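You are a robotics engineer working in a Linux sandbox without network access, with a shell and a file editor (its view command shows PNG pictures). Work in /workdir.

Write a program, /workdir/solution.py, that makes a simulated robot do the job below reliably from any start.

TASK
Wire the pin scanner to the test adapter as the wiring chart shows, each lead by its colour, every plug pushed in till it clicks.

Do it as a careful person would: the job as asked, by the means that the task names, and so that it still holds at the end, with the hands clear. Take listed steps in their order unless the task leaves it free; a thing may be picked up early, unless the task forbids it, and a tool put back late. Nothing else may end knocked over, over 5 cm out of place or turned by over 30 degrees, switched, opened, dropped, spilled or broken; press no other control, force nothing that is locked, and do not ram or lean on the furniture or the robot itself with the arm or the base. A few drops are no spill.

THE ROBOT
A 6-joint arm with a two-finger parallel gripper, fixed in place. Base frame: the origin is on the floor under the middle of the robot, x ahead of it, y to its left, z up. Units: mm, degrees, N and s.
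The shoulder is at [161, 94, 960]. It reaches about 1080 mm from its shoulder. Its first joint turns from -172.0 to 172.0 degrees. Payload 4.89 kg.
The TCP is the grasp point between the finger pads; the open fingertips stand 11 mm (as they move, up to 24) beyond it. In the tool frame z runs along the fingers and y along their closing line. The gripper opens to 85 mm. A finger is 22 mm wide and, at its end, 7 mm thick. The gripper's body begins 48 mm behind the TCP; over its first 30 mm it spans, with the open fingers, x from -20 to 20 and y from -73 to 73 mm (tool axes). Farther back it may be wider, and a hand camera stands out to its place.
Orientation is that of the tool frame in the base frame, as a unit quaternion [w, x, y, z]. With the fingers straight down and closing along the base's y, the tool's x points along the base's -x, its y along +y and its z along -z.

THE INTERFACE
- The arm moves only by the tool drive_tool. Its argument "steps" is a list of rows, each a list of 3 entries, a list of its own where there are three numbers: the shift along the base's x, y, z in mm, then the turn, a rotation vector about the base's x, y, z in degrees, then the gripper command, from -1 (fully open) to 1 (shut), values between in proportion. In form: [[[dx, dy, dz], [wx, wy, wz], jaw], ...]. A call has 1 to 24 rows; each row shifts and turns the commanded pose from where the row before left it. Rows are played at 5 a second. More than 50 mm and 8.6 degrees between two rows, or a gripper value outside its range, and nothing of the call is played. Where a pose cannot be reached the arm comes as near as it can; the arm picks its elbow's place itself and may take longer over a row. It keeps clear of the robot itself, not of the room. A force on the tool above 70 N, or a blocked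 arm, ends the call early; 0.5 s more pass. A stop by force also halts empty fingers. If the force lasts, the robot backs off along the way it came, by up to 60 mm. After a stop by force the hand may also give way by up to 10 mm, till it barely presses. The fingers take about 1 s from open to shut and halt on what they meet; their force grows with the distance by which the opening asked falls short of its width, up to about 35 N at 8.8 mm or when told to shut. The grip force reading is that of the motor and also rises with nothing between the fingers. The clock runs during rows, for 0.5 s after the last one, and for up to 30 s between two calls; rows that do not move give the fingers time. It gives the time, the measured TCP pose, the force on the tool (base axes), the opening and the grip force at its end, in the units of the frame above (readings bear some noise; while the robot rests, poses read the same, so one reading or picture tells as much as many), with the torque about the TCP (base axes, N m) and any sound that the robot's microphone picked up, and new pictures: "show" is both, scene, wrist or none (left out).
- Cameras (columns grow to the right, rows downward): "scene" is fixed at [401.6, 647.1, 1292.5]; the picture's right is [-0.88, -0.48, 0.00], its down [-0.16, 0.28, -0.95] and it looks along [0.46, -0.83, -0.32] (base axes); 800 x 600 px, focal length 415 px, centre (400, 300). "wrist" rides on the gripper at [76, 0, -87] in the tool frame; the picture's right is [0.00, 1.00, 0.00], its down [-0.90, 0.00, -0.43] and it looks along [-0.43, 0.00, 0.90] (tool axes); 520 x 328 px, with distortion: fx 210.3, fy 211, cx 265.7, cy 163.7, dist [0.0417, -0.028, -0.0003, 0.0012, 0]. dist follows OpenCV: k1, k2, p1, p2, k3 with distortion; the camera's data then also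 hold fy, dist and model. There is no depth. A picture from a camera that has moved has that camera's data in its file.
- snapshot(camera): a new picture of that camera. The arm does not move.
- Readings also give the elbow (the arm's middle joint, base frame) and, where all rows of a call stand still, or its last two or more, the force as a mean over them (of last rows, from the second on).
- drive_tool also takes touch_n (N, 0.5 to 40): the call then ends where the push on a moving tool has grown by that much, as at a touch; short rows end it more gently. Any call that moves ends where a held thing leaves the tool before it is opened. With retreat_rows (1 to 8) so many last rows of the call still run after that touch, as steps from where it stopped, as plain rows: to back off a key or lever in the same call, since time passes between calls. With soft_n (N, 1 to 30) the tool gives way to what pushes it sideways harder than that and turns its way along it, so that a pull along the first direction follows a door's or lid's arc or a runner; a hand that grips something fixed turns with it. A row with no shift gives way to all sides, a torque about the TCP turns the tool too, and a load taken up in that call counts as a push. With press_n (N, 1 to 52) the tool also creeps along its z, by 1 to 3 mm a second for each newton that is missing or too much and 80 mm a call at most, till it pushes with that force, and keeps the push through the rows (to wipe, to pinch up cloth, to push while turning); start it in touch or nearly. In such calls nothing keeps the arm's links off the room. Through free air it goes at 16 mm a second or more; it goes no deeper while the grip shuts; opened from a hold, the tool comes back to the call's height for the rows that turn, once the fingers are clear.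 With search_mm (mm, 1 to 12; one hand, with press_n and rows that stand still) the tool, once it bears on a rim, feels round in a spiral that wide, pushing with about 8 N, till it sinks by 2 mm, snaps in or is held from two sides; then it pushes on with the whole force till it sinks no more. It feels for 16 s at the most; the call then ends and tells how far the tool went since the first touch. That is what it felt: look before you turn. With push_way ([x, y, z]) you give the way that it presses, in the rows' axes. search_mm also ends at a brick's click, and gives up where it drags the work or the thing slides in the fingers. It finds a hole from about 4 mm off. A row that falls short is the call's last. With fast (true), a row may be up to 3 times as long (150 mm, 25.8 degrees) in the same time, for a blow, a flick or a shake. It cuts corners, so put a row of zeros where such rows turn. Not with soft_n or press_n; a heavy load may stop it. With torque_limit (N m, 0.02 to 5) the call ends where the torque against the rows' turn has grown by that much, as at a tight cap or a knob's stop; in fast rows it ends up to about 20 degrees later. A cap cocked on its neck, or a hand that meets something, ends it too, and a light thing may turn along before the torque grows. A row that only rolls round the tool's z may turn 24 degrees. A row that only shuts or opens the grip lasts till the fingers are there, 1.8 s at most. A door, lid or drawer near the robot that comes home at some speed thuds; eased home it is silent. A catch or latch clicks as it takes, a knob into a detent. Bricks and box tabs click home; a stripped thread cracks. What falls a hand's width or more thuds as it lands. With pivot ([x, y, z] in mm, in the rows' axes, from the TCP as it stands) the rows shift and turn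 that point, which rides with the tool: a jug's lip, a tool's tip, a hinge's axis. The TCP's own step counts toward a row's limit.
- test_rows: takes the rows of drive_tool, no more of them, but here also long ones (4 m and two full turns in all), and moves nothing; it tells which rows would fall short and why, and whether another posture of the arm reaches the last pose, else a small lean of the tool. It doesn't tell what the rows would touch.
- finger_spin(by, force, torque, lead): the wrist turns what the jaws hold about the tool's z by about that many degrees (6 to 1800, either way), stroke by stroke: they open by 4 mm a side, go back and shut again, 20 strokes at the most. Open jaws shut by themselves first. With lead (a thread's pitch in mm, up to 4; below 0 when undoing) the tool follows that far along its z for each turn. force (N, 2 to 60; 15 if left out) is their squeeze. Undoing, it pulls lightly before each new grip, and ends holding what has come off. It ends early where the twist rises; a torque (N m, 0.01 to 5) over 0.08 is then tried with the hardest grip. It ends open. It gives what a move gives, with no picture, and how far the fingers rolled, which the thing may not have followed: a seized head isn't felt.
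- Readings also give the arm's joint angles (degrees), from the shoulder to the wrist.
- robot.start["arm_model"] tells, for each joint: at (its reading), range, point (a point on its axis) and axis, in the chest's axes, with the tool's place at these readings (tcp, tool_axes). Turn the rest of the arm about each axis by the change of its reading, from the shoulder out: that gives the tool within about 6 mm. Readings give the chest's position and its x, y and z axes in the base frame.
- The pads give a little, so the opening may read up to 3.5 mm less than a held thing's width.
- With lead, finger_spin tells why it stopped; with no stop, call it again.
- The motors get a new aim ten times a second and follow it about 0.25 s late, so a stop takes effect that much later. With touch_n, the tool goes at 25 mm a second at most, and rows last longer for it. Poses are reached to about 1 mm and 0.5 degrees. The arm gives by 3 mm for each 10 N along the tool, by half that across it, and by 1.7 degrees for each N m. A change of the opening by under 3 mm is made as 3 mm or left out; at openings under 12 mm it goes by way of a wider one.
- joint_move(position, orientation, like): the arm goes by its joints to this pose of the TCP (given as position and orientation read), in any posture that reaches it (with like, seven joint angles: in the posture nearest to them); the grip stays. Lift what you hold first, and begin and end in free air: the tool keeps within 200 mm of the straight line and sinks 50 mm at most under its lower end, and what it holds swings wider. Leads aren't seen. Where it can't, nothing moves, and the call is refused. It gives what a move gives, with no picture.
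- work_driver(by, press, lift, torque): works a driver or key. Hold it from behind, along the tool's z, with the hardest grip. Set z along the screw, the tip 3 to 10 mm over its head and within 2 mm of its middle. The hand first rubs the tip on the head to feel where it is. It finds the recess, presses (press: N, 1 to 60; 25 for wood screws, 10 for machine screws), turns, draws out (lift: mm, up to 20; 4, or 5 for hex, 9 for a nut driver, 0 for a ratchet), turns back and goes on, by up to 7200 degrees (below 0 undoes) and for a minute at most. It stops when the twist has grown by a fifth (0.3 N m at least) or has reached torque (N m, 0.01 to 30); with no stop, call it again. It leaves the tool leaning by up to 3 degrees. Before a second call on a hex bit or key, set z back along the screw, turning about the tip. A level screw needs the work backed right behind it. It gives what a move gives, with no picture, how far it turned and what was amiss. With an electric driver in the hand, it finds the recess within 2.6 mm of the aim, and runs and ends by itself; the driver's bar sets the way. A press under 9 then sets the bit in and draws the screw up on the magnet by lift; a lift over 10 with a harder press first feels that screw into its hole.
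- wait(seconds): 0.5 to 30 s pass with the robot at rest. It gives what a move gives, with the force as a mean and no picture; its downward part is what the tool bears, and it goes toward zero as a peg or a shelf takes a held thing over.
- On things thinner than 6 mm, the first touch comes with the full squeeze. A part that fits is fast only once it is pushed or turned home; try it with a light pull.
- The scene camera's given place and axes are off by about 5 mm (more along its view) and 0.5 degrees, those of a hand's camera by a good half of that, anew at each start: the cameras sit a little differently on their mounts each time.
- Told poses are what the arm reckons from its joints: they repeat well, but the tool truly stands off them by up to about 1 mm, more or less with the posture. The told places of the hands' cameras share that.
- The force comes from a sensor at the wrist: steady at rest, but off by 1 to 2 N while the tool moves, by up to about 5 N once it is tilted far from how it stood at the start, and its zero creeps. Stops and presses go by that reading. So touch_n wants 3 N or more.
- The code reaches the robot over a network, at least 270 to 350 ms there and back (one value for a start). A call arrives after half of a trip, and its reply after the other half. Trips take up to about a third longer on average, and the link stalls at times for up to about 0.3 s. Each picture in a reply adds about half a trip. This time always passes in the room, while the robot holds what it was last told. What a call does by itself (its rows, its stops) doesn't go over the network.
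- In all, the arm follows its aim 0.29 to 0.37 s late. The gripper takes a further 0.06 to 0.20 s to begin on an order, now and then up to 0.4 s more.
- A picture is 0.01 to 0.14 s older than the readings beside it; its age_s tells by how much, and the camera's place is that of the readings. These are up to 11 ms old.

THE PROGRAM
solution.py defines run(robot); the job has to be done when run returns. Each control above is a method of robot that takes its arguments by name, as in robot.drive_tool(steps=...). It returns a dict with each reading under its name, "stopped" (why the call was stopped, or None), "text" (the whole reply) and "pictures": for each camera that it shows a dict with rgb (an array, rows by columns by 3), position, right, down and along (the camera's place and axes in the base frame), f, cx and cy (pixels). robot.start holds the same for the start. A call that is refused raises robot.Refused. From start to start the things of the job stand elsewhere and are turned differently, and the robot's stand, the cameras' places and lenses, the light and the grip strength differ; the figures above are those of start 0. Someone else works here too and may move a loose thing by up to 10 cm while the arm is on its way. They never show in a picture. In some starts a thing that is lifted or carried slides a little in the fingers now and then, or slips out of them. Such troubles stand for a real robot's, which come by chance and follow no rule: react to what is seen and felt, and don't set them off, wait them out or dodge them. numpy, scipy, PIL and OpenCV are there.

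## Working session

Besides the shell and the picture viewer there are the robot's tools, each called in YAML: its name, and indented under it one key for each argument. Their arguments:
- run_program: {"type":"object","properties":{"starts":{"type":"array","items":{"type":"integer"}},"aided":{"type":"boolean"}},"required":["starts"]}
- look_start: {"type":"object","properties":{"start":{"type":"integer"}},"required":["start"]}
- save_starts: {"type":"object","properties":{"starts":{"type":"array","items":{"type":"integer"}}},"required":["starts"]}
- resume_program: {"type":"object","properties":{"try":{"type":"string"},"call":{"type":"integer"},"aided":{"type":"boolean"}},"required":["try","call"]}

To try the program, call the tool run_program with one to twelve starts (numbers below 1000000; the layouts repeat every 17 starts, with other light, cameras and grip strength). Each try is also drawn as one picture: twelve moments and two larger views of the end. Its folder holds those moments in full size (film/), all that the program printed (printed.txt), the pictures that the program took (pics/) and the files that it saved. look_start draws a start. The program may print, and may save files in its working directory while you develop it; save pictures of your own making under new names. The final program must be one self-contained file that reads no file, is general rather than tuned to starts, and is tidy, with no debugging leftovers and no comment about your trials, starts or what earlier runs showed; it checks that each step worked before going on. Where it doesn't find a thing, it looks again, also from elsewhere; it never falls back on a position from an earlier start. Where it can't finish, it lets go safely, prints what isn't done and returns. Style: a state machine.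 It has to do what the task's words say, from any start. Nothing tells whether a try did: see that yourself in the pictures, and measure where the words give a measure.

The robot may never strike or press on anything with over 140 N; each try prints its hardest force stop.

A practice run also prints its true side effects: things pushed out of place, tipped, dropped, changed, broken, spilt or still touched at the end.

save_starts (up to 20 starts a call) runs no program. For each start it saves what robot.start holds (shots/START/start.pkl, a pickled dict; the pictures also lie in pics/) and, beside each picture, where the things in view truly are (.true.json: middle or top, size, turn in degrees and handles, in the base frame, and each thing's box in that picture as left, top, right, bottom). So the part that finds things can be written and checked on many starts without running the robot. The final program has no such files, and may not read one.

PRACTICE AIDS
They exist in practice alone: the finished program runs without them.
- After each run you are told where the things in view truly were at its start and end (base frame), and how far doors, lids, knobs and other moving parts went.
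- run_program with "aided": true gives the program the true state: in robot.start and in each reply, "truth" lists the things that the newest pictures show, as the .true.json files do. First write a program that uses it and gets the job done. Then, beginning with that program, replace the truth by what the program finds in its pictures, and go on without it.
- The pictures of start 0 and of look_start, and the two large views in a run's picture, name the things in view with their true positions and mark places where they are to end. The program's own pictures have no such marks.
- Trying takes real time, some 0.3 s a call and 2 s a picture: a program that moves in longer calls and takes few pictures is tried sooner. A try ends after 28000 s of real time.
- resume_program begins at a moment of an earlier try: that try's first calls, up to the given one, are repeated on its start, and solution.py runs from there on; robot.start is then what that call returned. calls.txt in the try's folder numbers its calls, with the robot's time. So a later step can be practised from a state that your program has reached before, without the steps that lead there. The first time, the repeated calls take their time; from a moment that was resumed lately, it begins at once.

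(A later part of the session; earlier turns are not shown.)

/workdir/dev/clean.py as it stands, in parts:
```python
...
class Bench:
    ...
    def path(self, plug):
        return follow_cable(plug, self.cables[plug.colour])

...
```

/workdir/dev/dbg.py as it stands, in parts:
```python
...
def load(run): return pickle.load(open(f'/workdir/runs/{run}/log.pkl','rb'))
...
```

run_program:
  starts: [51,53,54,55,57,58,59,60,61,62,63,64]

```text
start 51: the program ran to its end; ended at 494 s after 180 calls; force stops 0; side effects: none; picture: runs/017_start51/film.png
truly, at the start (base frame, mm): red lead middle [723.0, -420.0, 743.0]; red plug middle [680.0, -280.0, 747.0], turned 162.0 degrees; red plug middle [752.0, -276.0, 747.0], turned 42.0 degrees; blue lead middle [839.0, 87.0, 743.0]; blue plug middle [777.0, -45.0, 747.0], turned -5.0 degrees; blue plug middle [848.0, -59.0, 747.0], turned 157.0 degrees; yellow lead middle [813.0, -384.0, 743.0]; yellow plug middle [788.0, -239.0, 747.0], turned 10.0 degrees; yellow plug middle [860.0, -245.0, 747.0], turned 8.0 degrees; green lead middle [668.0, -20.0, 743.0]; green plug middle [665.0, -167.0, 747.0], turned 29.0 degrees; green plug middle [734.0, -151.0, 747.0], turned -172.0 degrees
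truly, at the end (base frame, mm): red lead middle [777.0, -206.0, 768.0]; red plug middle [883.0, -23.0, 785.0], turned -148.0 degrees; red plug middle [883.0, -373.0, 785.0], turned -130.0 degrees; blue lead middle [752.0, -172.0, 761.0]; blue plug middle [883.0, -283.0, 785.0], turned -70.0 degrees; blue plug middle [883.0, -67.0, 785.0], turned 82.0 degrees; yellow lead middle [770.0, -256.0, 763.0]; yellow plug middle [883.0, -113.0, 785.0], turned -162.0 degrees; yellow plug middle [883.0, -418.0, 785.0], turned 93.0 degrees; green lead middle [748.0, -240.0, 759.0]; green plug middle [883.0, -328.0, 785.0], turned -82.0 degrees; green plug middle [883.0, -157.0, 785.0], turned -82.0 degrees
All plugs have clicked home.

start 53: the program ran to its end; ended at 547 s after 195 calls; force stops 0; side effects: none; picture: runs/017_start53/film.png
truly, at the start (base frame, mm): red lead middle [578.0, -435.0, 743.0]; red plug middle [588.0, -289.0, 747.0], turned -9.0 degrees; red plug middle [653.0, -310.0, 747.0], turned 157.0 degrees; blue lead middle [739.0, 56.0, 743.0]; blue plug middle [698.0, -77.0, 747.0], turned -9.0 degrees; blue plug middle [768.0, -92.0, 747.0], turned 163.0 degrees; yellow lead middle [657.0, -354.0, 743.0]; yellow plug middle [658.0, -209.0, 747.0], turned 45.0 degrees; yellow plug middle [730.0, -224.0, 747.0], turned 13.0 degrees; green lead middle [552.0, 38.0, 742.0]; green plug middle [551.0, -109.0, 747.0], turned -167.0 degrees; green plug middle [621.0, -91.0, 747.0], turned -168.0 degrees
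truly, at the end (base frame, mm): red lead middle [676.0, -149.0, 768.0]; red plug middle [783.0, 27.0, 786.0], turned -99.0 degrees; red plug middle [783.0, -323.0, 785.0], turned -112.0 degrees; blue lead middle [652.0, -131.0, 760.0]; blue plug middle [783.0, -232.0, 785.0], turned 86.0 degrees; blue plug middle [783.0, -18.0, 785.0], turned -88.0 degrees; yellow lead middle [665.0, -217.0, 762.0]; yellow plug middle [783.0, -63.0, 785.0], turned 121.0 degrees; yellow plug middle [783.0, -367.0, 785.0], turned 87.0 degrees; green lead middle [648.0, -191.0, 759.0]; green plug middle [783.0, -278.0, 785.0], turned -75.0 degrees; green plug middle [783.0, -108.0, 785.0], turned -75.0 degrees
All plugs have clicked home.

start 54: the program ran to its end; ended at 528 s after 195 calls; force stops 0; side effects: none; picture: runs/017_start54/film.png
truly, at the start (base frame, mm): red lead middle [628.0, -386.0, 743.0]; red plug middle [592.0, -244.0, 747.0], turned 159.0 degrees; red plug middle [664.0, -244.0, 747.0], turned 41.0 degrees; blue lead middle [806.0, -16.0, 743.0]; blue plug middle [743.0, -134.0, 747.0], turned -25.0 degrees; blue plug middle [806.0, -168.0, 747.0], turned 147.0 degrees; yellow lead middle [744.0, -382.0, 743.0]; yellow plug middle [719.0, -238.0, 747.0], turned 9.0 degrees; yellow plug middle [791.0, -244.0, 747.0], turned 8.0 degrees; green lead middle [761.0, 83.0, 743.0]; green plug middle [710.0, -55.0, 747.0], turned 18.0 degrees; green plug middle [782.0, -62.0, 747.0], turned 167.0 degrees
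truly, at the end (base frame, mm): red lead middle [726.0, -147.0, 767.0]; red plug middle [833.0, 27.0, 785.0], turned -93.0 degrees; red plug middle [833.0, -323.0, 785.0], turned -96.0 degrees; blue lead middle [703.0, -135.0, 761.0]; blue plug middle [833.0, -232.0, 785.0], turned 86.0 degrees; blue plug middle [833.0, -17.0, 785.0], turned -75.0 degrees; yellow lead middle [714.0, -216.0, 767.0]; yellow plug middle [833.0, -62.0, 785.0], turned -98.0 degrees; yellow plug middle [833.0, -368.0, 785.0], turned -105.0 degrees; green lead middle [717.0, -220.0, 762.0]; green plug middle [833.0, -277.0, 785.0], turned -92.0 degrees; green plug middle [833.0, -108.0, 785.0], turned -92.0 degrees
All plugs have clicked home.

start 55: the program ran to its end; ended at 802 s after 287 calls; force stops 0; side effects: none; picture: runs/017_start55/film.png
truly, at the start (base frame, mm): red lead middle [683.0, -222.0, 743.0]; red plug middle [613.0, -93.0, 747.0], turned 173.0 degrees; red plug middle [682.0, -75.0, 747.0], turned 55.0 degrees; blue lead middle [813.0, 203.0, 743.0]; blue plug middle [737.0, 89.0, 747.0], turned -27.0 degrees; blue plug middle [798.0, 52.0, 747.0], turned 143.0 degrees; yellow lead middle [796.0, -199.0, 743.0]; yellow plug middle [742.0, -63.0, 747.0], turned 21.0 degrees; yellow plug middle [813.0, -53.0, 747.0], turned 20.0 degrees; green lead middle [618.0, 151.0, 743.0]; green plug middle [617.0, 5.0, 747.0], turned 31.0 degrees; green plug middle [687.0, 22.0, 747.0], turned -171.0 degrees
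truly, at the end (base frame, mm): red lead middle [728.0, -5.0, 764.0]; red plug middle [833.0, 178.0, 785.0], turned -130.0 degrees; red plug middle [833.0, -172.0, 786.0], turned 135.0 degrees; blue lead middle [707.0, 18.0, 762.0]; blue plug middle [833.0, -83.0, 786.0], turned 57.0 degrees; blue plug middle [833.0, 132.0, 785.0], turned -95.0 degrees; yellow lead middle [721.0, -53.0, 761.0]; yellow plug middle [833.0, 88.0, 785.0], turned -108.0 degrees; yellow plug middle [833.0, -217.0, 785.0], turned 126.0 degrees; green lead middle [698.0, -34.0, 759.0]; green plug middle [833.0, -127.0, 786.0], turned -74.0 degrees; green plug middle [833.0, 43.0, 785.0], turned -76.0 degrees
All plugs have clicked home.

start 57: the program ran to its end; ended at 527 s after 190 calls; force stops 0; side effects: none; picture: runs/017_start57/film.png
truly, at the start (base frame, mm): red lead middle [719.0, -443.0, 743.0]; red plug middle [657.0, -311.0, 747.0], turned 169.0 degrees; red plug middle [728.0, -297.0, 747.0], turned 52.0 degrees; blue lead middle [833.0, 70.0, 743.0]; blue plug middle [773.0, -63.0, 747.0], turned -4.0 degrees; blue plug middle [844.0, -76.0, 747.0], turned 158.0 degrees; yellow lead middle [847.0, -446.0, 743.0]; yellow plug middle [798.0, -308.0, 747.0], turned 19.0 degrees; yellow plug middle [870.0, -301.0, 747.0], turned 17.0 degrees; green lead middle [698.0, -4.0, 743.0]; green plug middle [669.0, -148.0, 747.0], turned 24.0 degrees; green plug middle [741.0, -144.0, 747.0], turned 178.0 degrees
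truly, at the end (base frame, mm): red lead middle [777.0, -206.0, 768.0]; red plug middle [883.0, -23.0, 786.0], turned -117.0 degrees; red plug middle [883.0, -373.0, 785.0], turned -173.0 degrees; blue lead middle [752.0, -172.0, 761.0]; blue plug middle [883.0, -283.0, 786.0], turned -33.0 degrees; blue plug middle [883.0, -67.0, 785.0], turned 82.0 degrees; yellow lead middle [770.0, -255.0, 763.0]; yellow plug middle [883.0, -113.0, 786.0], turned -119.0 degrees; yellow plug middle [883.0, -417.0, 785.0], turned 126.0 degrees; green lead middle [748.0, -237.0, 759.0]; green plug middle [883.0, -327.0, 785.0], turned -81.0 degrees; green plug middle [883.0, -157.0, 785.0], turned -47.0 degrees
All plugs have clicked home.

start 58: the program ran to its end; ended at 512 s after 179 calls; force stops 0; side effects: none; picture: runs/017_start58/film.png
truly, at the start (base frame, mm): red lead middle [721.0, -378.0, 744.0]; red plug middle [702.0, -233.0, 747.0], turned 168.0 degrees; red plug middle [773.0, -241.0, 747.0], turned 159.0 degrees; blue lead middle [764.0, 241.0, 743.0]; blue plug middle [722.0, 101.0, 747.0], turned 6.0 degrees; blue plug middle [793.0, 97.0, 747.0], turned 163.0 degrees; yellow lead middle [699.0, -250.0, 743.0]; yellow plug middle [702.0, -103.0, 747.0], turned 5.0 degrees; yellow plug middle [772.0, -122.0, 747.0], turned 0.0 degrees; green lead middle [665.0, 140.0, 743.0]; green plug middle [641.0, -1.0, 747.0], turned 8.0 degrees; green plug middle [712.0, -2.0, 747.0], turned 176.0 degrees
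truly, at the end (base frame, mm): red lead middle [731.0, -62.0, 768.0]; red plug middle [833.0, 127.0, 785.0], turned -91.0 degrees; red plug middle [833.0, -223.0, 785.0], turned 91.0 degrees; blue lead middle [702.0, -21.0, 759.0]; blue plug middle [833.0, -132.0, 785.0], turned -88.0 degrees; blue plug middle [833.0, 82.0, 785.0], turned 85.0 degrees; yellow lead middle [716.0, -109.0, 765.0]; yellow plug middle [833.0, 38.0, 785.0], turned -105.0 degrees; yellow plug middle [833.0, -267.0, 785.0], turned -84.0 degrees; green lead middle [699.0, -104.0, 758.0]; green plug middle [833.0, -177.0, 785.0], turned -83.0 degrees; green plug middle [833.0, -7.0, 785.0], turned -94.0 degrees
All plugs have clicked home.

start 59: the program ran to its end; ended at 598 s after 211 calls; force stops 0; side effects: none; picture: runs/017_start59/film.png
truly, at the start (base frame, mm): red lead middle [766.0, -371.0, 743.0]; red plug middle [749.0, -226.0, 747.0], turned 125.0 degrees; red plug middle [820.0, -235.0, 747.0], turned 7.0 degrees; blue lead middle [813.0, 106.0, 743.0]; blue plug middle [794.0, -46.0, 747.0], turned 26.0 degrees; blue plug middle [860.0, -19.0, 747.0], turned -163.0 degrees; yellow lead middle [814.0, -256.0, 743.0]; yellow plug middle [703.0, -159.0, 747.0], turned 37.0 degrees; yellow plug middle [767.0, -126.0, 747.0], turned 31.0 degrees; green lead middle [750.0, 206.0, 743.0]; green plug middle [688.0, 73.0, 747.0], turned 13.0 degrees; green plug middle [759.0, 60.0, 747.0], turned 163.0 degrees
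truly, at the end (base frame, mm): red lead middle [776.0, -101.0, 765.0]; red plug middle [883.0, 77.0, 785.0], turned -88.0 degrees; red plug middle [883.0, -272.0, 785.0], turned 94.0 degrees; blue lead middle [755.0, -91.0, 758.0]; blue plug middle [883.0, -183.0, 785.0], turned 100.0 degrees; blue plug middle [883.0, 32.0, 785.0], turned 90.0 degrees; yellow lead middle [776.0, -157.0, 763.0]; yellow plug middle [883.0, -13.0, 785.0], turned -104.0 degrees; yellow plug middle [883.0, -317.0, 785.0], turned 98.0 degrees; green lead middle [747.0, -136.0, 762.0]; green plug middle [883.0, -227.0, 785.0], turned -86.0 degrees; green plug middle [883.0, -57.0, 785.0], turned -58.0 degrees
All plugs have clicked home.

start 60: the program ran to its end; ended at 522 s after 188 calls; force stops 0; side effects: none; picture: runs/017_start60/film.png
truly, at the start (base frame, mm): red lead middle [677.0, -389.0, 743.0]; red plug middle [668.0, -246.0, 747.0], turned 0.0 degrees; red plug middle [740.0, -253.0, 747.0], turned 166.0 degrees; blue lead middle [866.0, 87.0, 743.0]; blue plug middle [798.0, -25.0, 747.0], turned -31.0 degrees; blue plug middle [856.0, -66.0, 747.0], turned 139.0 degrees; yellow lead middle [739.0, -259.0, 743.0]; yellow plug middle [704.0, -116.0, 747.0], turned 32.0 degrees; yellow plug middle [776.0, -117.0, 747.0], turned 19.0 degrees; green lead middle [638.0, 154.0, 739.0]; green plug middle [677.0, 12.0, 747.0], turned -149.0 degrees; green plug middle [739.0, 50.0, 747.0], turned -149.0 degrees
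truly, at the end (base frame, mm): red lead middle [776.0, -98.0, 768.0]; red plug middle [883.0, 78.0, 786.0], turned -106.0 degrees; red plug middle [883.0, -272.0, 785.0], turned -129.0 degrees; blue lead middle [807.0, -46.0, 759.0]; blue plug middle [883.0, 33.0, 785.0], turned 81.0 degrees; blue plug middle [883.0, -182.0, 785.0], turned 80.0 degrees; yellow lead middle [765.0, -166.0, 761.0]; yellow plug middle [883.0, -13.0, 785.0], turned -117.0 degrees; yellow plug middle [883.0, -317.0, 785.0], turned 128.0 degrees; green lead middle [756.0, -111.0, 759.0]; green plug middle [883.0, -227.0, 785.0], turned -84.0 degrees; green plug middle [883.0, -57.0, 785.0], turned -89.0 degrees
All plugs have clicked home.

start 61: the program ran to its end; ended at 723 s after 249 calls; force stops 0; side effects: none; picture: runs/017_start61/film.png
truly, at the start (base frame, mm): red lead middle [646.0, -330.0, 743.0]; red plug middle [568.0, -206.0, 747.0], turned 176.0 degrees; red plug middle [637.0, -184.0, 747.0], turned 59.0 degrees; blue lead middle [713.0, 190.0, 743.0]; blue plug middle [695.0, 45.0, 747.0], turned 18.0 degrees; blue plug middle [766.0, 54.0, 747.0], turned 172.0 degrees; yellow lead middle [739.0, -217.0, 742.0]; yellow plug middle [671.0, -93.0, 747.0], turned 28.0 degrees; yellow plug middle [739.0, -69.0, 747.0], turned 24.0 degrees; green lead middle [675.0, 265.0, 744.0]; green plug middle [640.0, 122.0, 747.0], turned 177.0 degrees; green plug middle [712.0, 125.0, 747.0], turned -180.0 degrees
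truly, at the end (base frame, mm): red lead middle [676.0, -48.0, 766.0]; red plug middle [783.0, 127.0, 785.0], turned -93.0 degrees; red plug middle [783.0, -222.0, 785.0], turned 79.0 degrees; blue lead middle [652.0, -22.0, 761.0]; blue plug middle [783.0, -132.0, 785.0], turned -47.0 degrees; blue plug middle [783.0, 82.0, 785.0], turned 90.0 degrees; yellow lead middle [666.0, -121.0, 759.0]; yellow plug middle [783.0, 37.0, 785.0], turned -161.0 degrees; yellow plug middle [783.0, -267.0, 785.0], turned -120.0 degrees; green lead middle [652.0, -96.0, 760.0]; green plug middle [783.0, -178.0, 785.0], turned 88.0 degrees; green plug middle [783.0, -8.0, 785.0], turned -90.0 degrees
All plugs have clicked home.

start 62: the program ran to its end; ended at 518 s after 194 calls; force stops 0; side effects: none; picture: runs/017_start62/film.png
truly, at the start (base frame, mm): red lead middle [675.0, -453.0, 743.0]; red plug middle [703.0, -310.0, 747.0], turned -88.0 degrees; red plug middle [770.0, -341.0, 747.0], turned 3.0 degrees; blue lead middle [762.0, 75.0, 743.0]; blue plug middle [730.0, -68.0, 747.0], turned 8.0 degrees; blue plug middle [802.0, -66.0, 747.0], turned 170.0 degrees; yellow lead middle [731.0, -317.0, 743.0]; yellow plug middle [745.0, -171.0, 747.0], turned 9.0 degrees; yellow plug middle [813.0, -195.0, 747.0], turned -3.0 degrees; green lead middle [617.0, -27.0, 743.0]; green plug middle [627.0, -173.0, 747.0], turned 40.0 degrees; green plug middle [695.0, -151.0, 747.0], turned -167.0 degrees
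truly, at the end (base frame, mm): red lead middle [728.0, -158.0, 767.0]; red plug middle [833.0, 27.0, 785.0], turned -94.0 degrees; red plug middle [833.0, -323.0, 785.0], turned -89.0 degrees; blue lead middle [702.0, -121.0, 761.0]; blue plug middle [833.0, -233.0, 785.0], turned -80.0 degrees; blue plug middle [833.0, -17.0, 785.0], turned 85.0 degrees; yellow lead middle [719.0, -206.0, 762.0]; yellow plug middle [833.0, -63.0, 785.0], turned -105.0 degrees; yellow plug middle [833.0, -367.0, 785.0], turned 95.0 degrees; green lead middle [698.0, -193.0, 759.0]; green plug middle [833.0, -277.0, 785.0], turned -83.0 degrees; green plug middle [833.0, -108.0, 785.0], turned -87.0 degrees
All plugs have clicked home.

start 63: the program ran to its end; ended at 720 s after 269 calls; force stops 0; side effects: none; picture: runs/017_start63/film.png
truly, at the start (base frame, mm): red lead middle [718.0, -218.0, 743.0]; red plug middle [681.0, -76.0, 747.0], turned 159.0 degrees; red plug middle [753.0, -76.0, 747.0], turned 41.0 degrees; blue lead middle [792.0, 203.0, 743.0]; blue plug middle [778.0, 56.0, 747.0], turned 14.0 degrees; blue plug middle [849.0, 68.0, 747.0], turned 176.0 degrees; yellow lead middle [867.0, -269.0, 743.0]; yellow plug middle [792.0, -152.0, 747.0], turned 34.0 degrees; yellow plug middle [856.0, -119.0, 747.0], turned 33.0 degrees; green lead middle [732.0, 288.0, 744.0]; green plug middle [753.0, 140.0, 747.0], turned -166.0 degrees; green plug middle [820.0, 173.0, 747.0], turned -161.0 degrees
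truly, at the end (base frame, mm): red lead middle [779.0, 12.0, 764.0]; red plug middle [883.0, 177.0, 784.0], turned 68.0 degrees; red plug middle [883.0, -173.0, 785.0], turned -110.0 degrees; blue lead middle [752.0, 35.0, 761.0]; blue plug middle [883.0, -82.0, 785.0], turned -91.0 degrees; blue plug middle [883.0, 133.0, 785.0], turned 90.0 degrees; yellow lead middle [766.0, -65.0, 760.0]; yellow plug middle [883.0, 87.0, 785.0], turned -100.0 degrees; yellow plug middle [883.0, -217.0, 785.0], turned -103.0 degrees; green lead middle [764.0, -28.0, 762.0]; green plug middle [883.0, 42.0, 785.0], turned 107.0 degrees; green plug middle [883.0, -127.0, 785.0], turned -76.0 degrees
All plugs have clicked home.

start 64: the program ran to its end; ended at 510 s after 180 calls; force stops 0; side effects: none; picture: runs/017_start64/film.png
truly, at the start (base frame, mm): red lead middle [696.0, -390.0, 743.0]; red plug middle [619.0, -264.0, 747.0], turned 22.0 degrees; red plug middle [687.0, -245.0, 747.0], turned -164.0 degrees; blue lead middle [782.0, 30.0, 743.0]; blue plug middle [735.0, -101.0, 747.0], turned -11.0 degrees; blue plug middle [804.0, -119.0, 747.0], turned 161.0 degrees; yellow lead middle [773.0, -347.0, 743.0]; yellow plug middle [749.0, -203.0, 747.0], turned 3.0 degrees; yellow plug middle [820.0, -208.0, 747.0], turned 169.0 degrees; green lead middle [634.0, 120.0, 743.0]; green plug middle [638.0, -27.0, 747.0], turned 37.0 degrees; green plug middle [707.0, -7.0, 747.0], turned -169.0 degrees
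truly, at the end (base frame, mm): red lead middle [726.0, -148.0, 767.0]; red plug middle [833.0, 27.0, 785.0], turned -97.0 degrees; red plug middle [833.0, -322.0, 785.0], turned 97.0 degrees; blue lead middle [702.0, -129.0, 758.0]; blue plug middle [833.0, -232.0, 785.0], turned 84.0 degrees; blue plug middle [833.0, -18.0, 785.0], turned -89.0 degrees; yellow lead middle [742.0, -215.0, 773.0]; yellow plug middle [833.0, -367.0, 785.0], turned 104.0 degrees; yellow plug middle [833.0, -63.0, 786.0], turned -98.0 degrees; green lead middle [698.0, -183.0, 761.0]; green plug middle [833.0, -277.0, 785.0], turned -84.0 degrees; green plug middle [833.0, -107.0, 785.0], turned 81.0 degrees
All plugs have clicked home.
```

View /workdir/runs/017_start55/film.png

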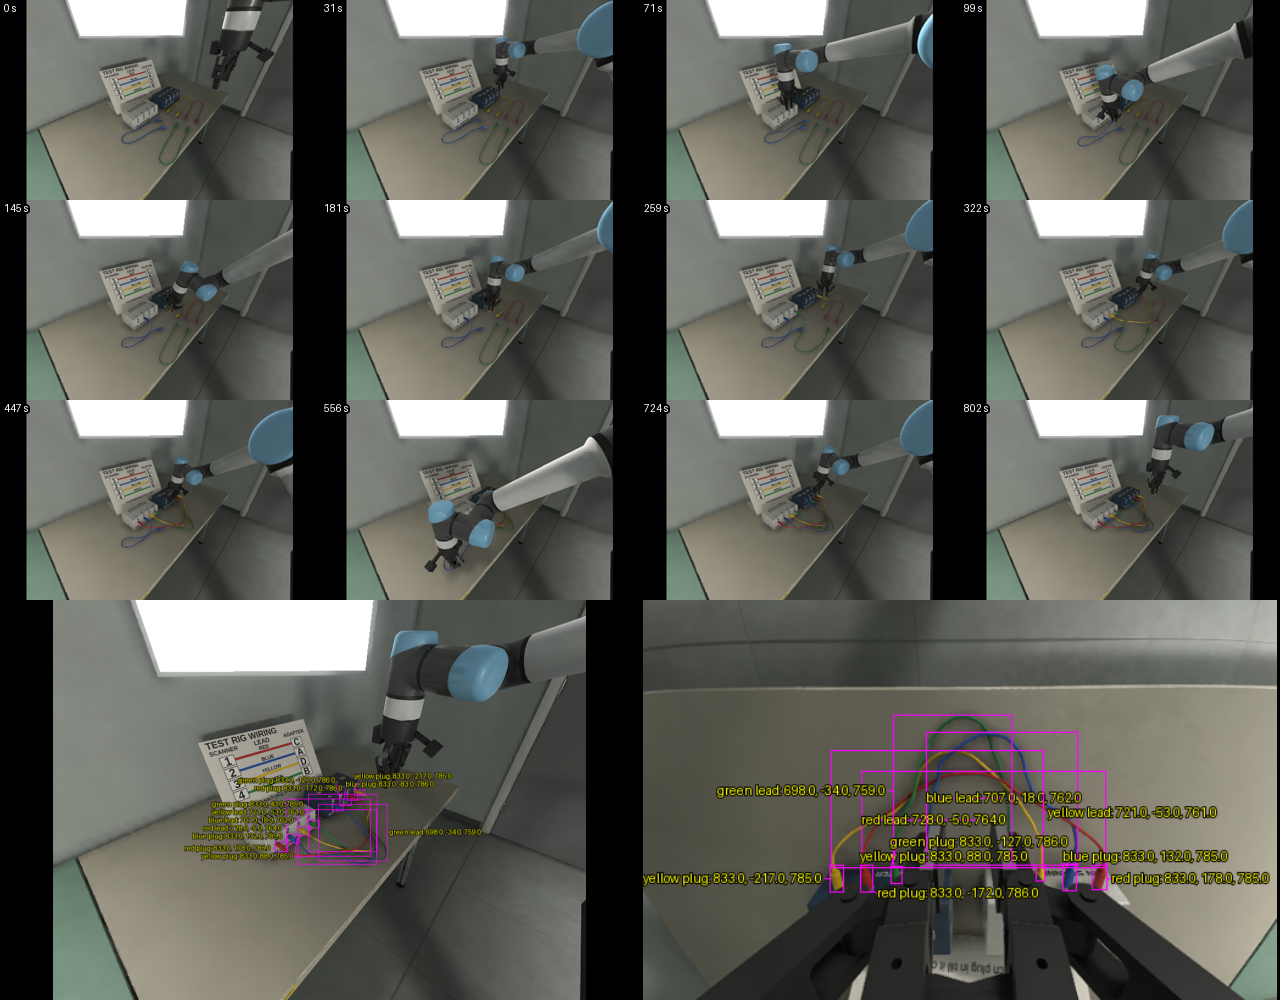

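```bash
cd /workdir && ls runs/017_start55 runs/017_start55/film; ls runs/017_start55/pics | wc -l; ls runs/017_start55/pics | head -30; head -30 runs/017_start55/calls.txt; cat runs/017_start55/printed.txt; grep -il "thud\|pop" runs/017_*/calls.txt runs/017_*/printed.txt
```

```text
runs/017_start55:
calls.txt
film
film.png
pics
printed.txt
solution.py

runs/017_start55/film:
00_0s.png
01_31s.png
02_71s.png
03_99s.png
04_145s.png
05_181s.png
06_259s.png
07_322s.png
08_447s.png
09_556s.png
10_724s.png
11_802s.png
238
000_scene.json
000_scene.png
000_wrist.json
000_wrist.png
001_wrist.json
001_wrist.png
002_wrist.json
002_wrist.png
003_wrist.json
003_wrist.png
005_wrist.json
005_wrist.png
006_wrist.json
006_wrist.png
008_wrist.json
008_wrist.png
009_wrist.json
009_wrist.png
011_wrist.json
011_wrist.png
012_wrist.json
012_wrist.png
014_wrist.json
014_wrist.png
015_wrist.json
015_wrist.png
016_wrist.json
016_wrist.png
020_wrist.json
020_wrist.png
1 2.0 s drive_tool
2 4.6 s drive_tool
3 12.5 s drive_tool
4 15.8 s drive_tool
5 18.4 s drive_tool
6 21.1 s drive_tool
7 24.4 s drive_tool
8 27.4 s drive_tool
9 30.5 s drive_tool
10 32.9 s drive_tool
11 35.2 s drive_tool
12 37.5 s drive_tool
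13 45.5 s drive_tool
14 47.5 s drive_tool
15 50.4 s drive_tool
16 52.4 s drive_tool
17 54.3 s drive_tool
18 57.5 s drive_tool
19 59.3 s drive_tool
20 60.8 s drive_tool
21 63.4 s drive_tool
22 65.1 s drive_tool
23 67.4 s drive_tool
24 71.2 s drive_tool
25 73.5 s drive_tool
26 75.9 s drive_tool
27 78.2 s drive_tool
28 85.8 s drive_tool
29 87.7 s drive_tool
30 90.6 s drive_tool
All plugs have clicked home.
```

```bash
cd /workdir && cat runs/017_start55/pics/012_wrist.json; echo; cat > dev/over.py <<'E'
import sys, json, glob, os, cv2, numpy as np
run, t0, t1, out = sys.argv[1], float(sys.argv[2]), float(sys.argv[3]), sys.argv[4]
times = {int(l.split()[0]): float(l.split()[1]) for l in open(f'runs/{run}/calls.txt')}
items=[]
for f in sorted(glob.glob(f'runs/{run}/pics/*_wrist.json')):
    n=int(os.path.basename(f)[:3]); j=json.load(open(f))
    items.append((n,times.get(n,0),np.array(j['position']),f.replace('.json','.png')))
# group consecutive survey pictures, keep the second of each; keep all low (hover) pictures
keep=[];k=0
for n,t,p,f in items:
    if p[2]>985:
        k+=1
        if k==2: keep.append((n,t,f))
    else:
        k=0
        if len(sys.argv)>5: keep.append((n,t,f))
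keep=[x for x in keep if t0<=x[1]<=t1]
ims=[]
for n,t,f in keep:
    im=cv2.imread(f); im=cv2.convertScaleAbs(im,alpha=1.3)
    cv2.putText(im,f'{n} {t:.0f}s',(5,18),0,0.6,(0,255,255),2); ims.append(im)
while len(ims)%3: ims.append(np.zeros_like(ims[0]))
cv2.imwrite(out,np.vstack([np.hstack(ims[i:i+3]) for i in range(0,len(ims),3)]))
print(len(keep))
E
python3 dev/over.py 017_start55 300 810 v/a55.png; python3 dev/over.py 017_start61 0 810 v/a61.png; python3 dev/over.py 017_start63 0 810 v/a63.png; python3 dev/over.py 017_start59 0 810 v/a59.png
```

```text
{"position": [729.5, -171.0, 993.7], "right": [-0.0012, 1.0, -0.0007], "down": [0.9389, 0.0014, 0.3441], "along": [0.3441, -0.0003, -0.9389], "f": 210.3, "cx": 265.7, "cy": 163.7, "fy": 211.0, "dist": [0.0417, -0.028, -0.0003, 0.0012, 0], "model": "radial", "age_s": 0.019}
7
15
16
13
```

View /workdir/v/a55.png

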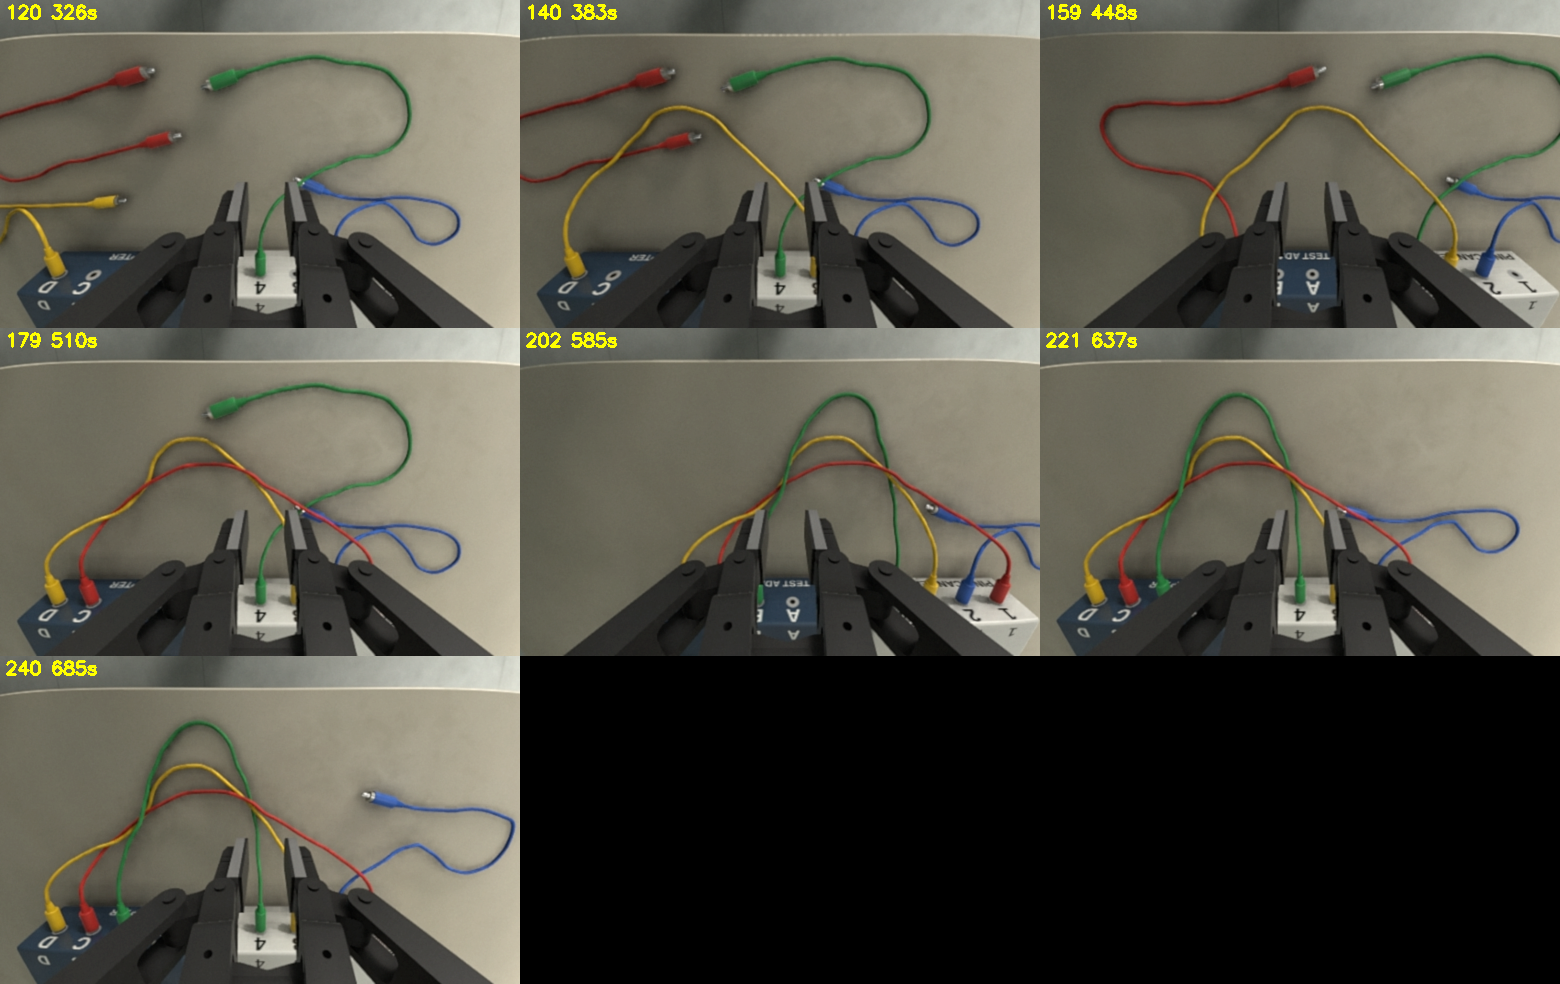

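View /workdir/v/a61.png

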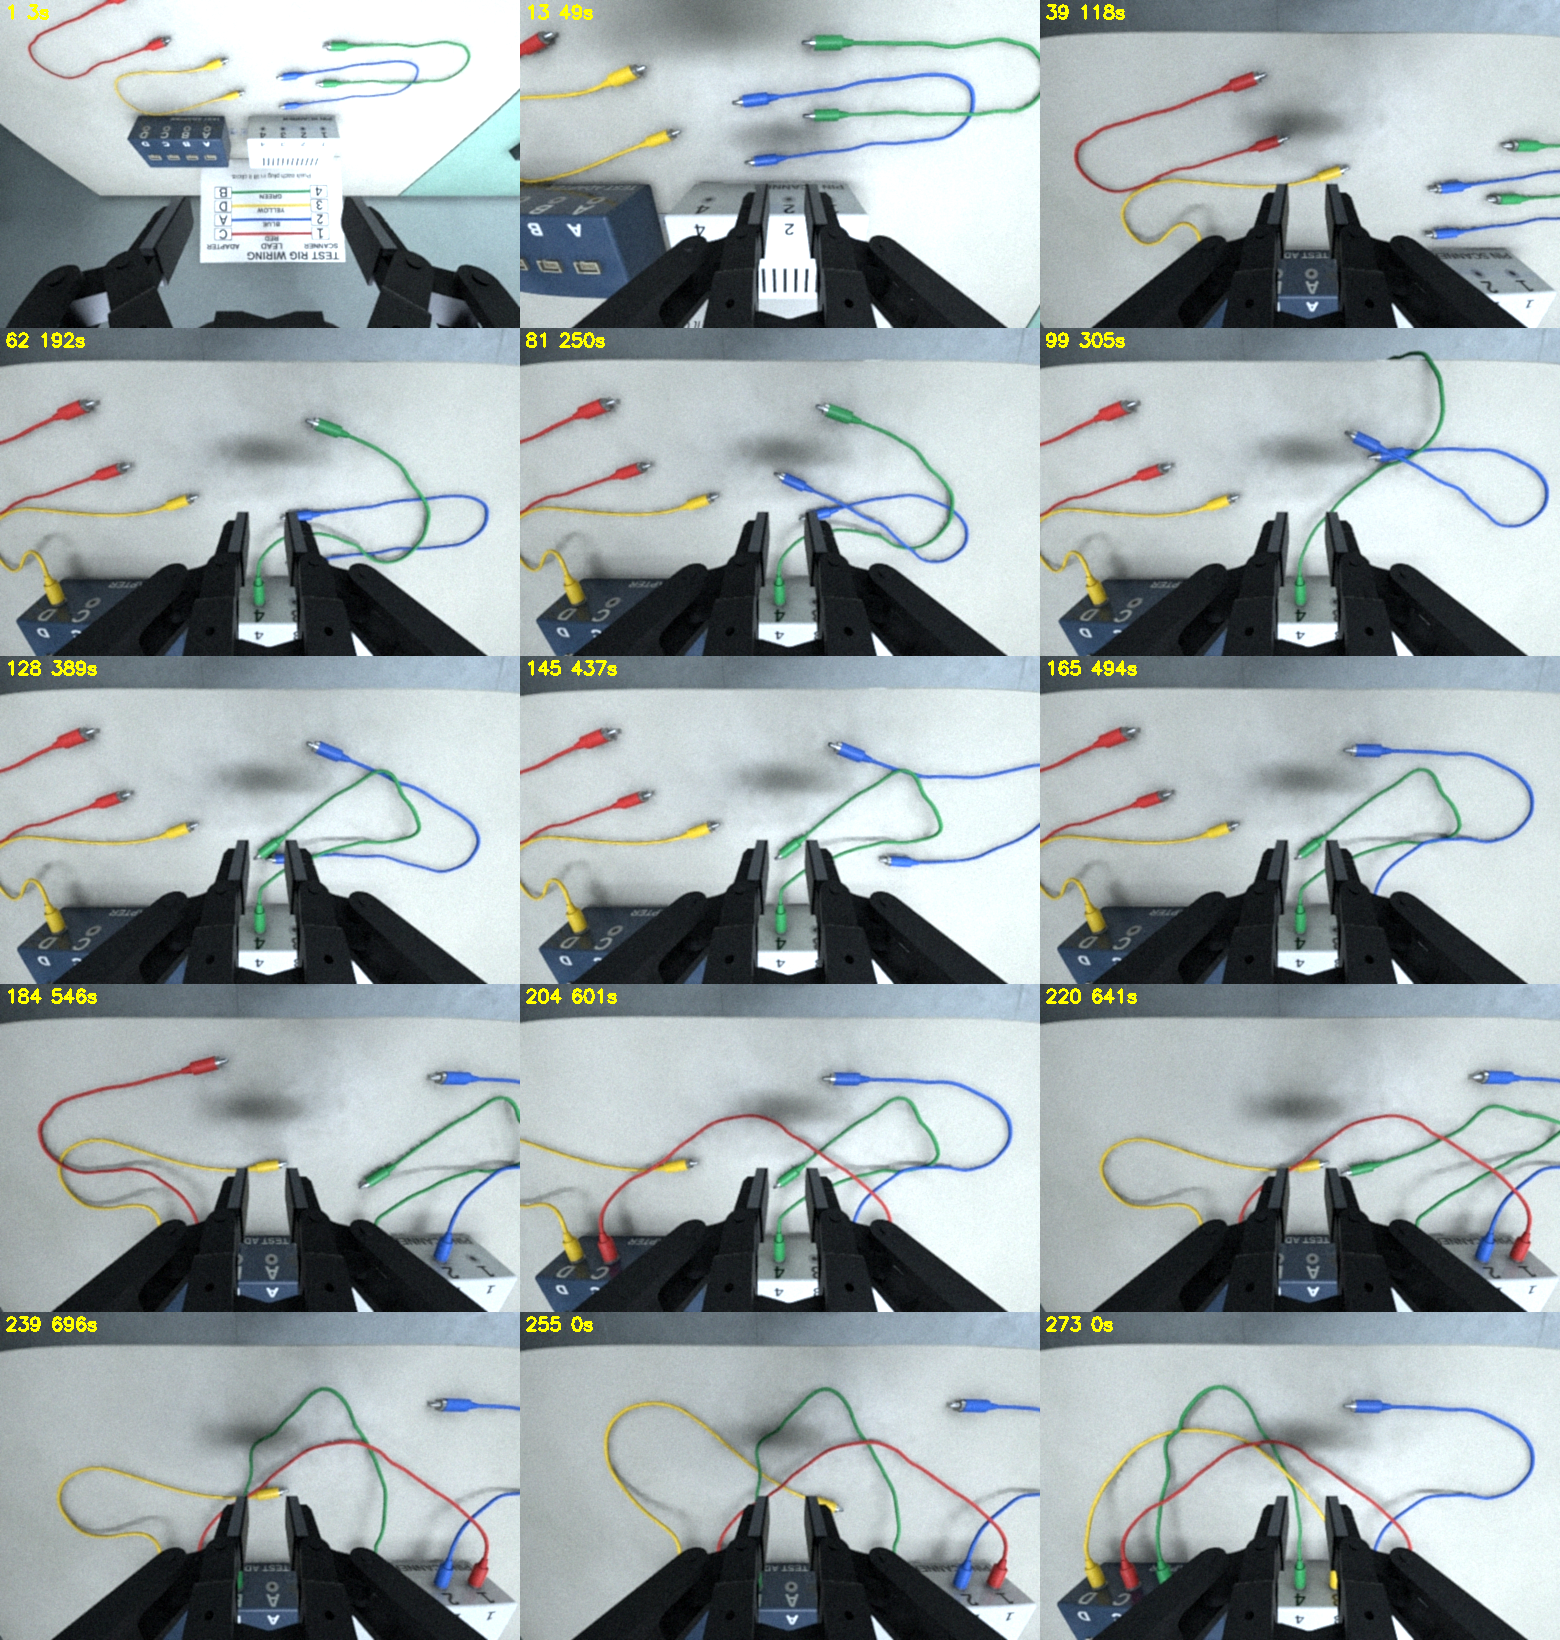

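View /workdir/v/a63.png

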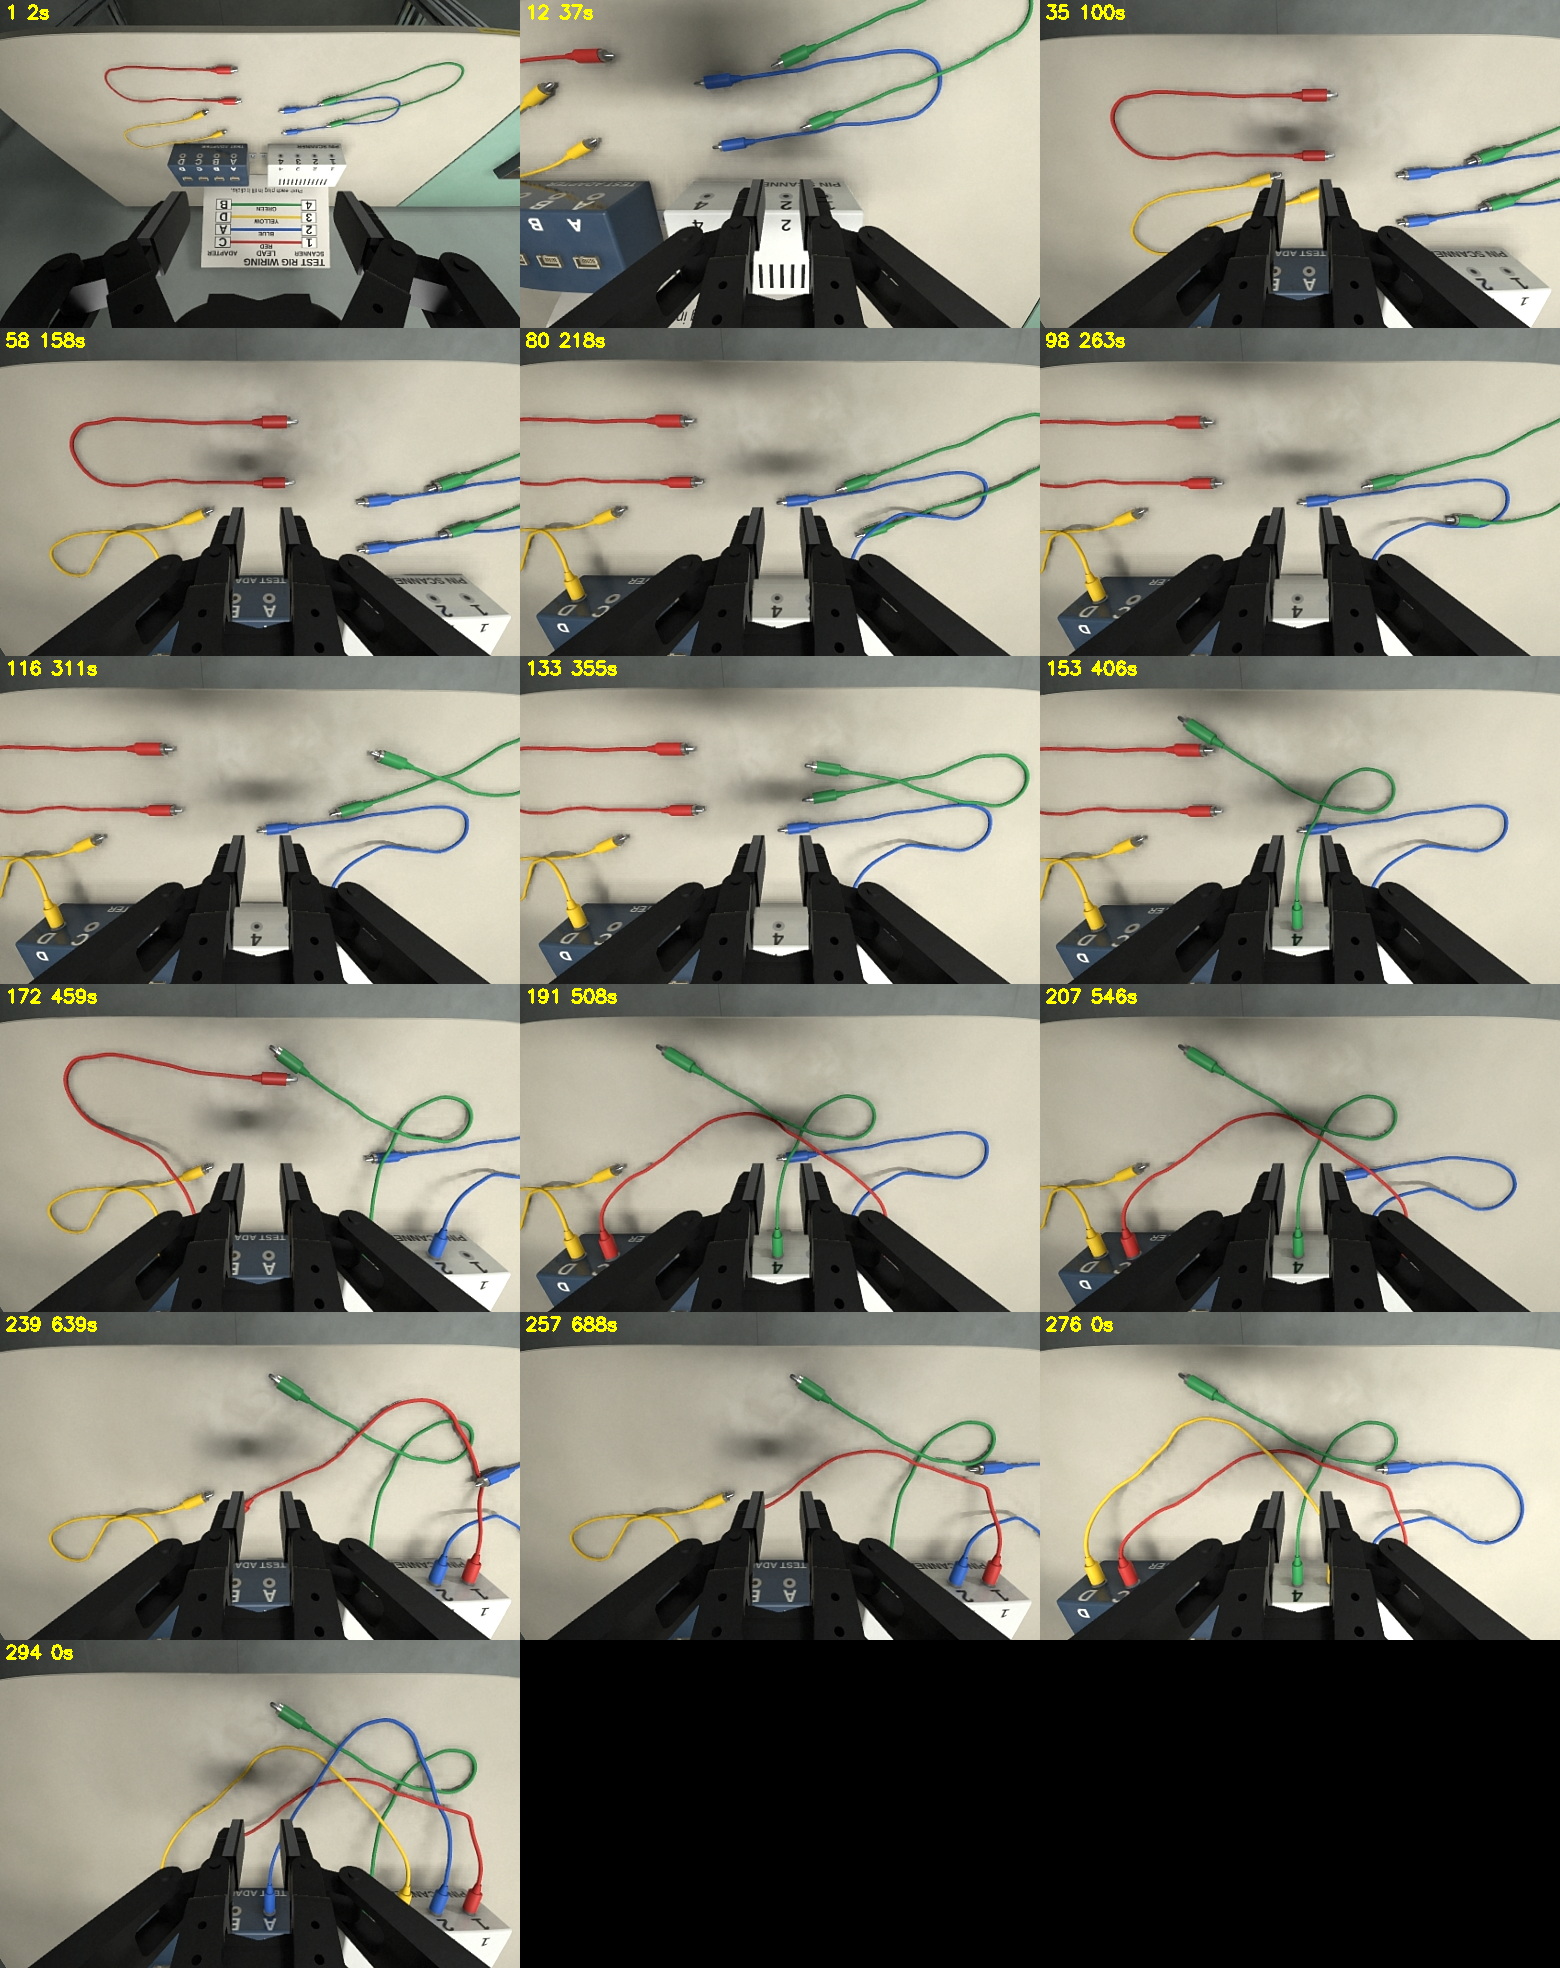

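```bash
cd /workdir && cat > dev/strip.py <<'E'
import sys, glob, os, cv2, numpy as np
run, a, b, out = sys.argv[1], int(sys.argv[2]), int(sys.argv[3]), sys.argv[4]
ims=[]
for f in sorted(glob.glob(f'runs/{run}/pics/*_wrist.png')):
    n=int(os.path.basename(f)[:3])
    if a<=n<=b:
        im=cv2.resize(cv2.convertScaleAbs(cv2.imread(f),alpha=1.2),(390,246),interpolation=cv2.INTER_AREA)
        cv2.putText(im,str(n),(5,18),0,0.6,(0,255,255),2); ims.append(im)
while len(ims)%4: ims.append(np.zeros_like(ims[0]))
cv2.imwrite(out,np.vstack([np.hstack(ims[i:i+4]) for i in range(0,len(ims),4)]))
E
python3 dev/strip.py 017_start63 207 256 v/b63.png
python3 - <<'E'
import json,glob,os,cv2,numpy as np
rows=[]
for s in (51,53,54,55,57,58,59,60,62,64):
    k=0;ims=[]
    for f in sorted(glob.glob(f'runs/017_start{s}/pics/*_wrist.json')):
        n=int(os.path.basename(f)[:3]); p=json.load(open(f))['position']
        k=k+1 if p[2]>985 else 0
        if k==2 and n>20:
            im=cv2.imread(f.replace('.json','.png'))[:250]
            im=cv2.resize(im,(260,125),interpolation=cv2.INTER_AREA); cv2.putText(im,f'{s}:{n}',(3,120),0,0.45,(0,255,255),1); ims.append(im)
    print(s,len(ims))
    rows+=ims
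while len(rows)%7: rows.append(np.zeros_like(rows[0]))
cv2.imwrite('v/ball.png',np.vstack([np.hstack(rows[i:i+7]) for i in range(0,len(rows),7)]))
E
```

```text
51 9
53 10
54 10
55 11
57 9
58 9
59 11
60 9
62 10
64 9
```

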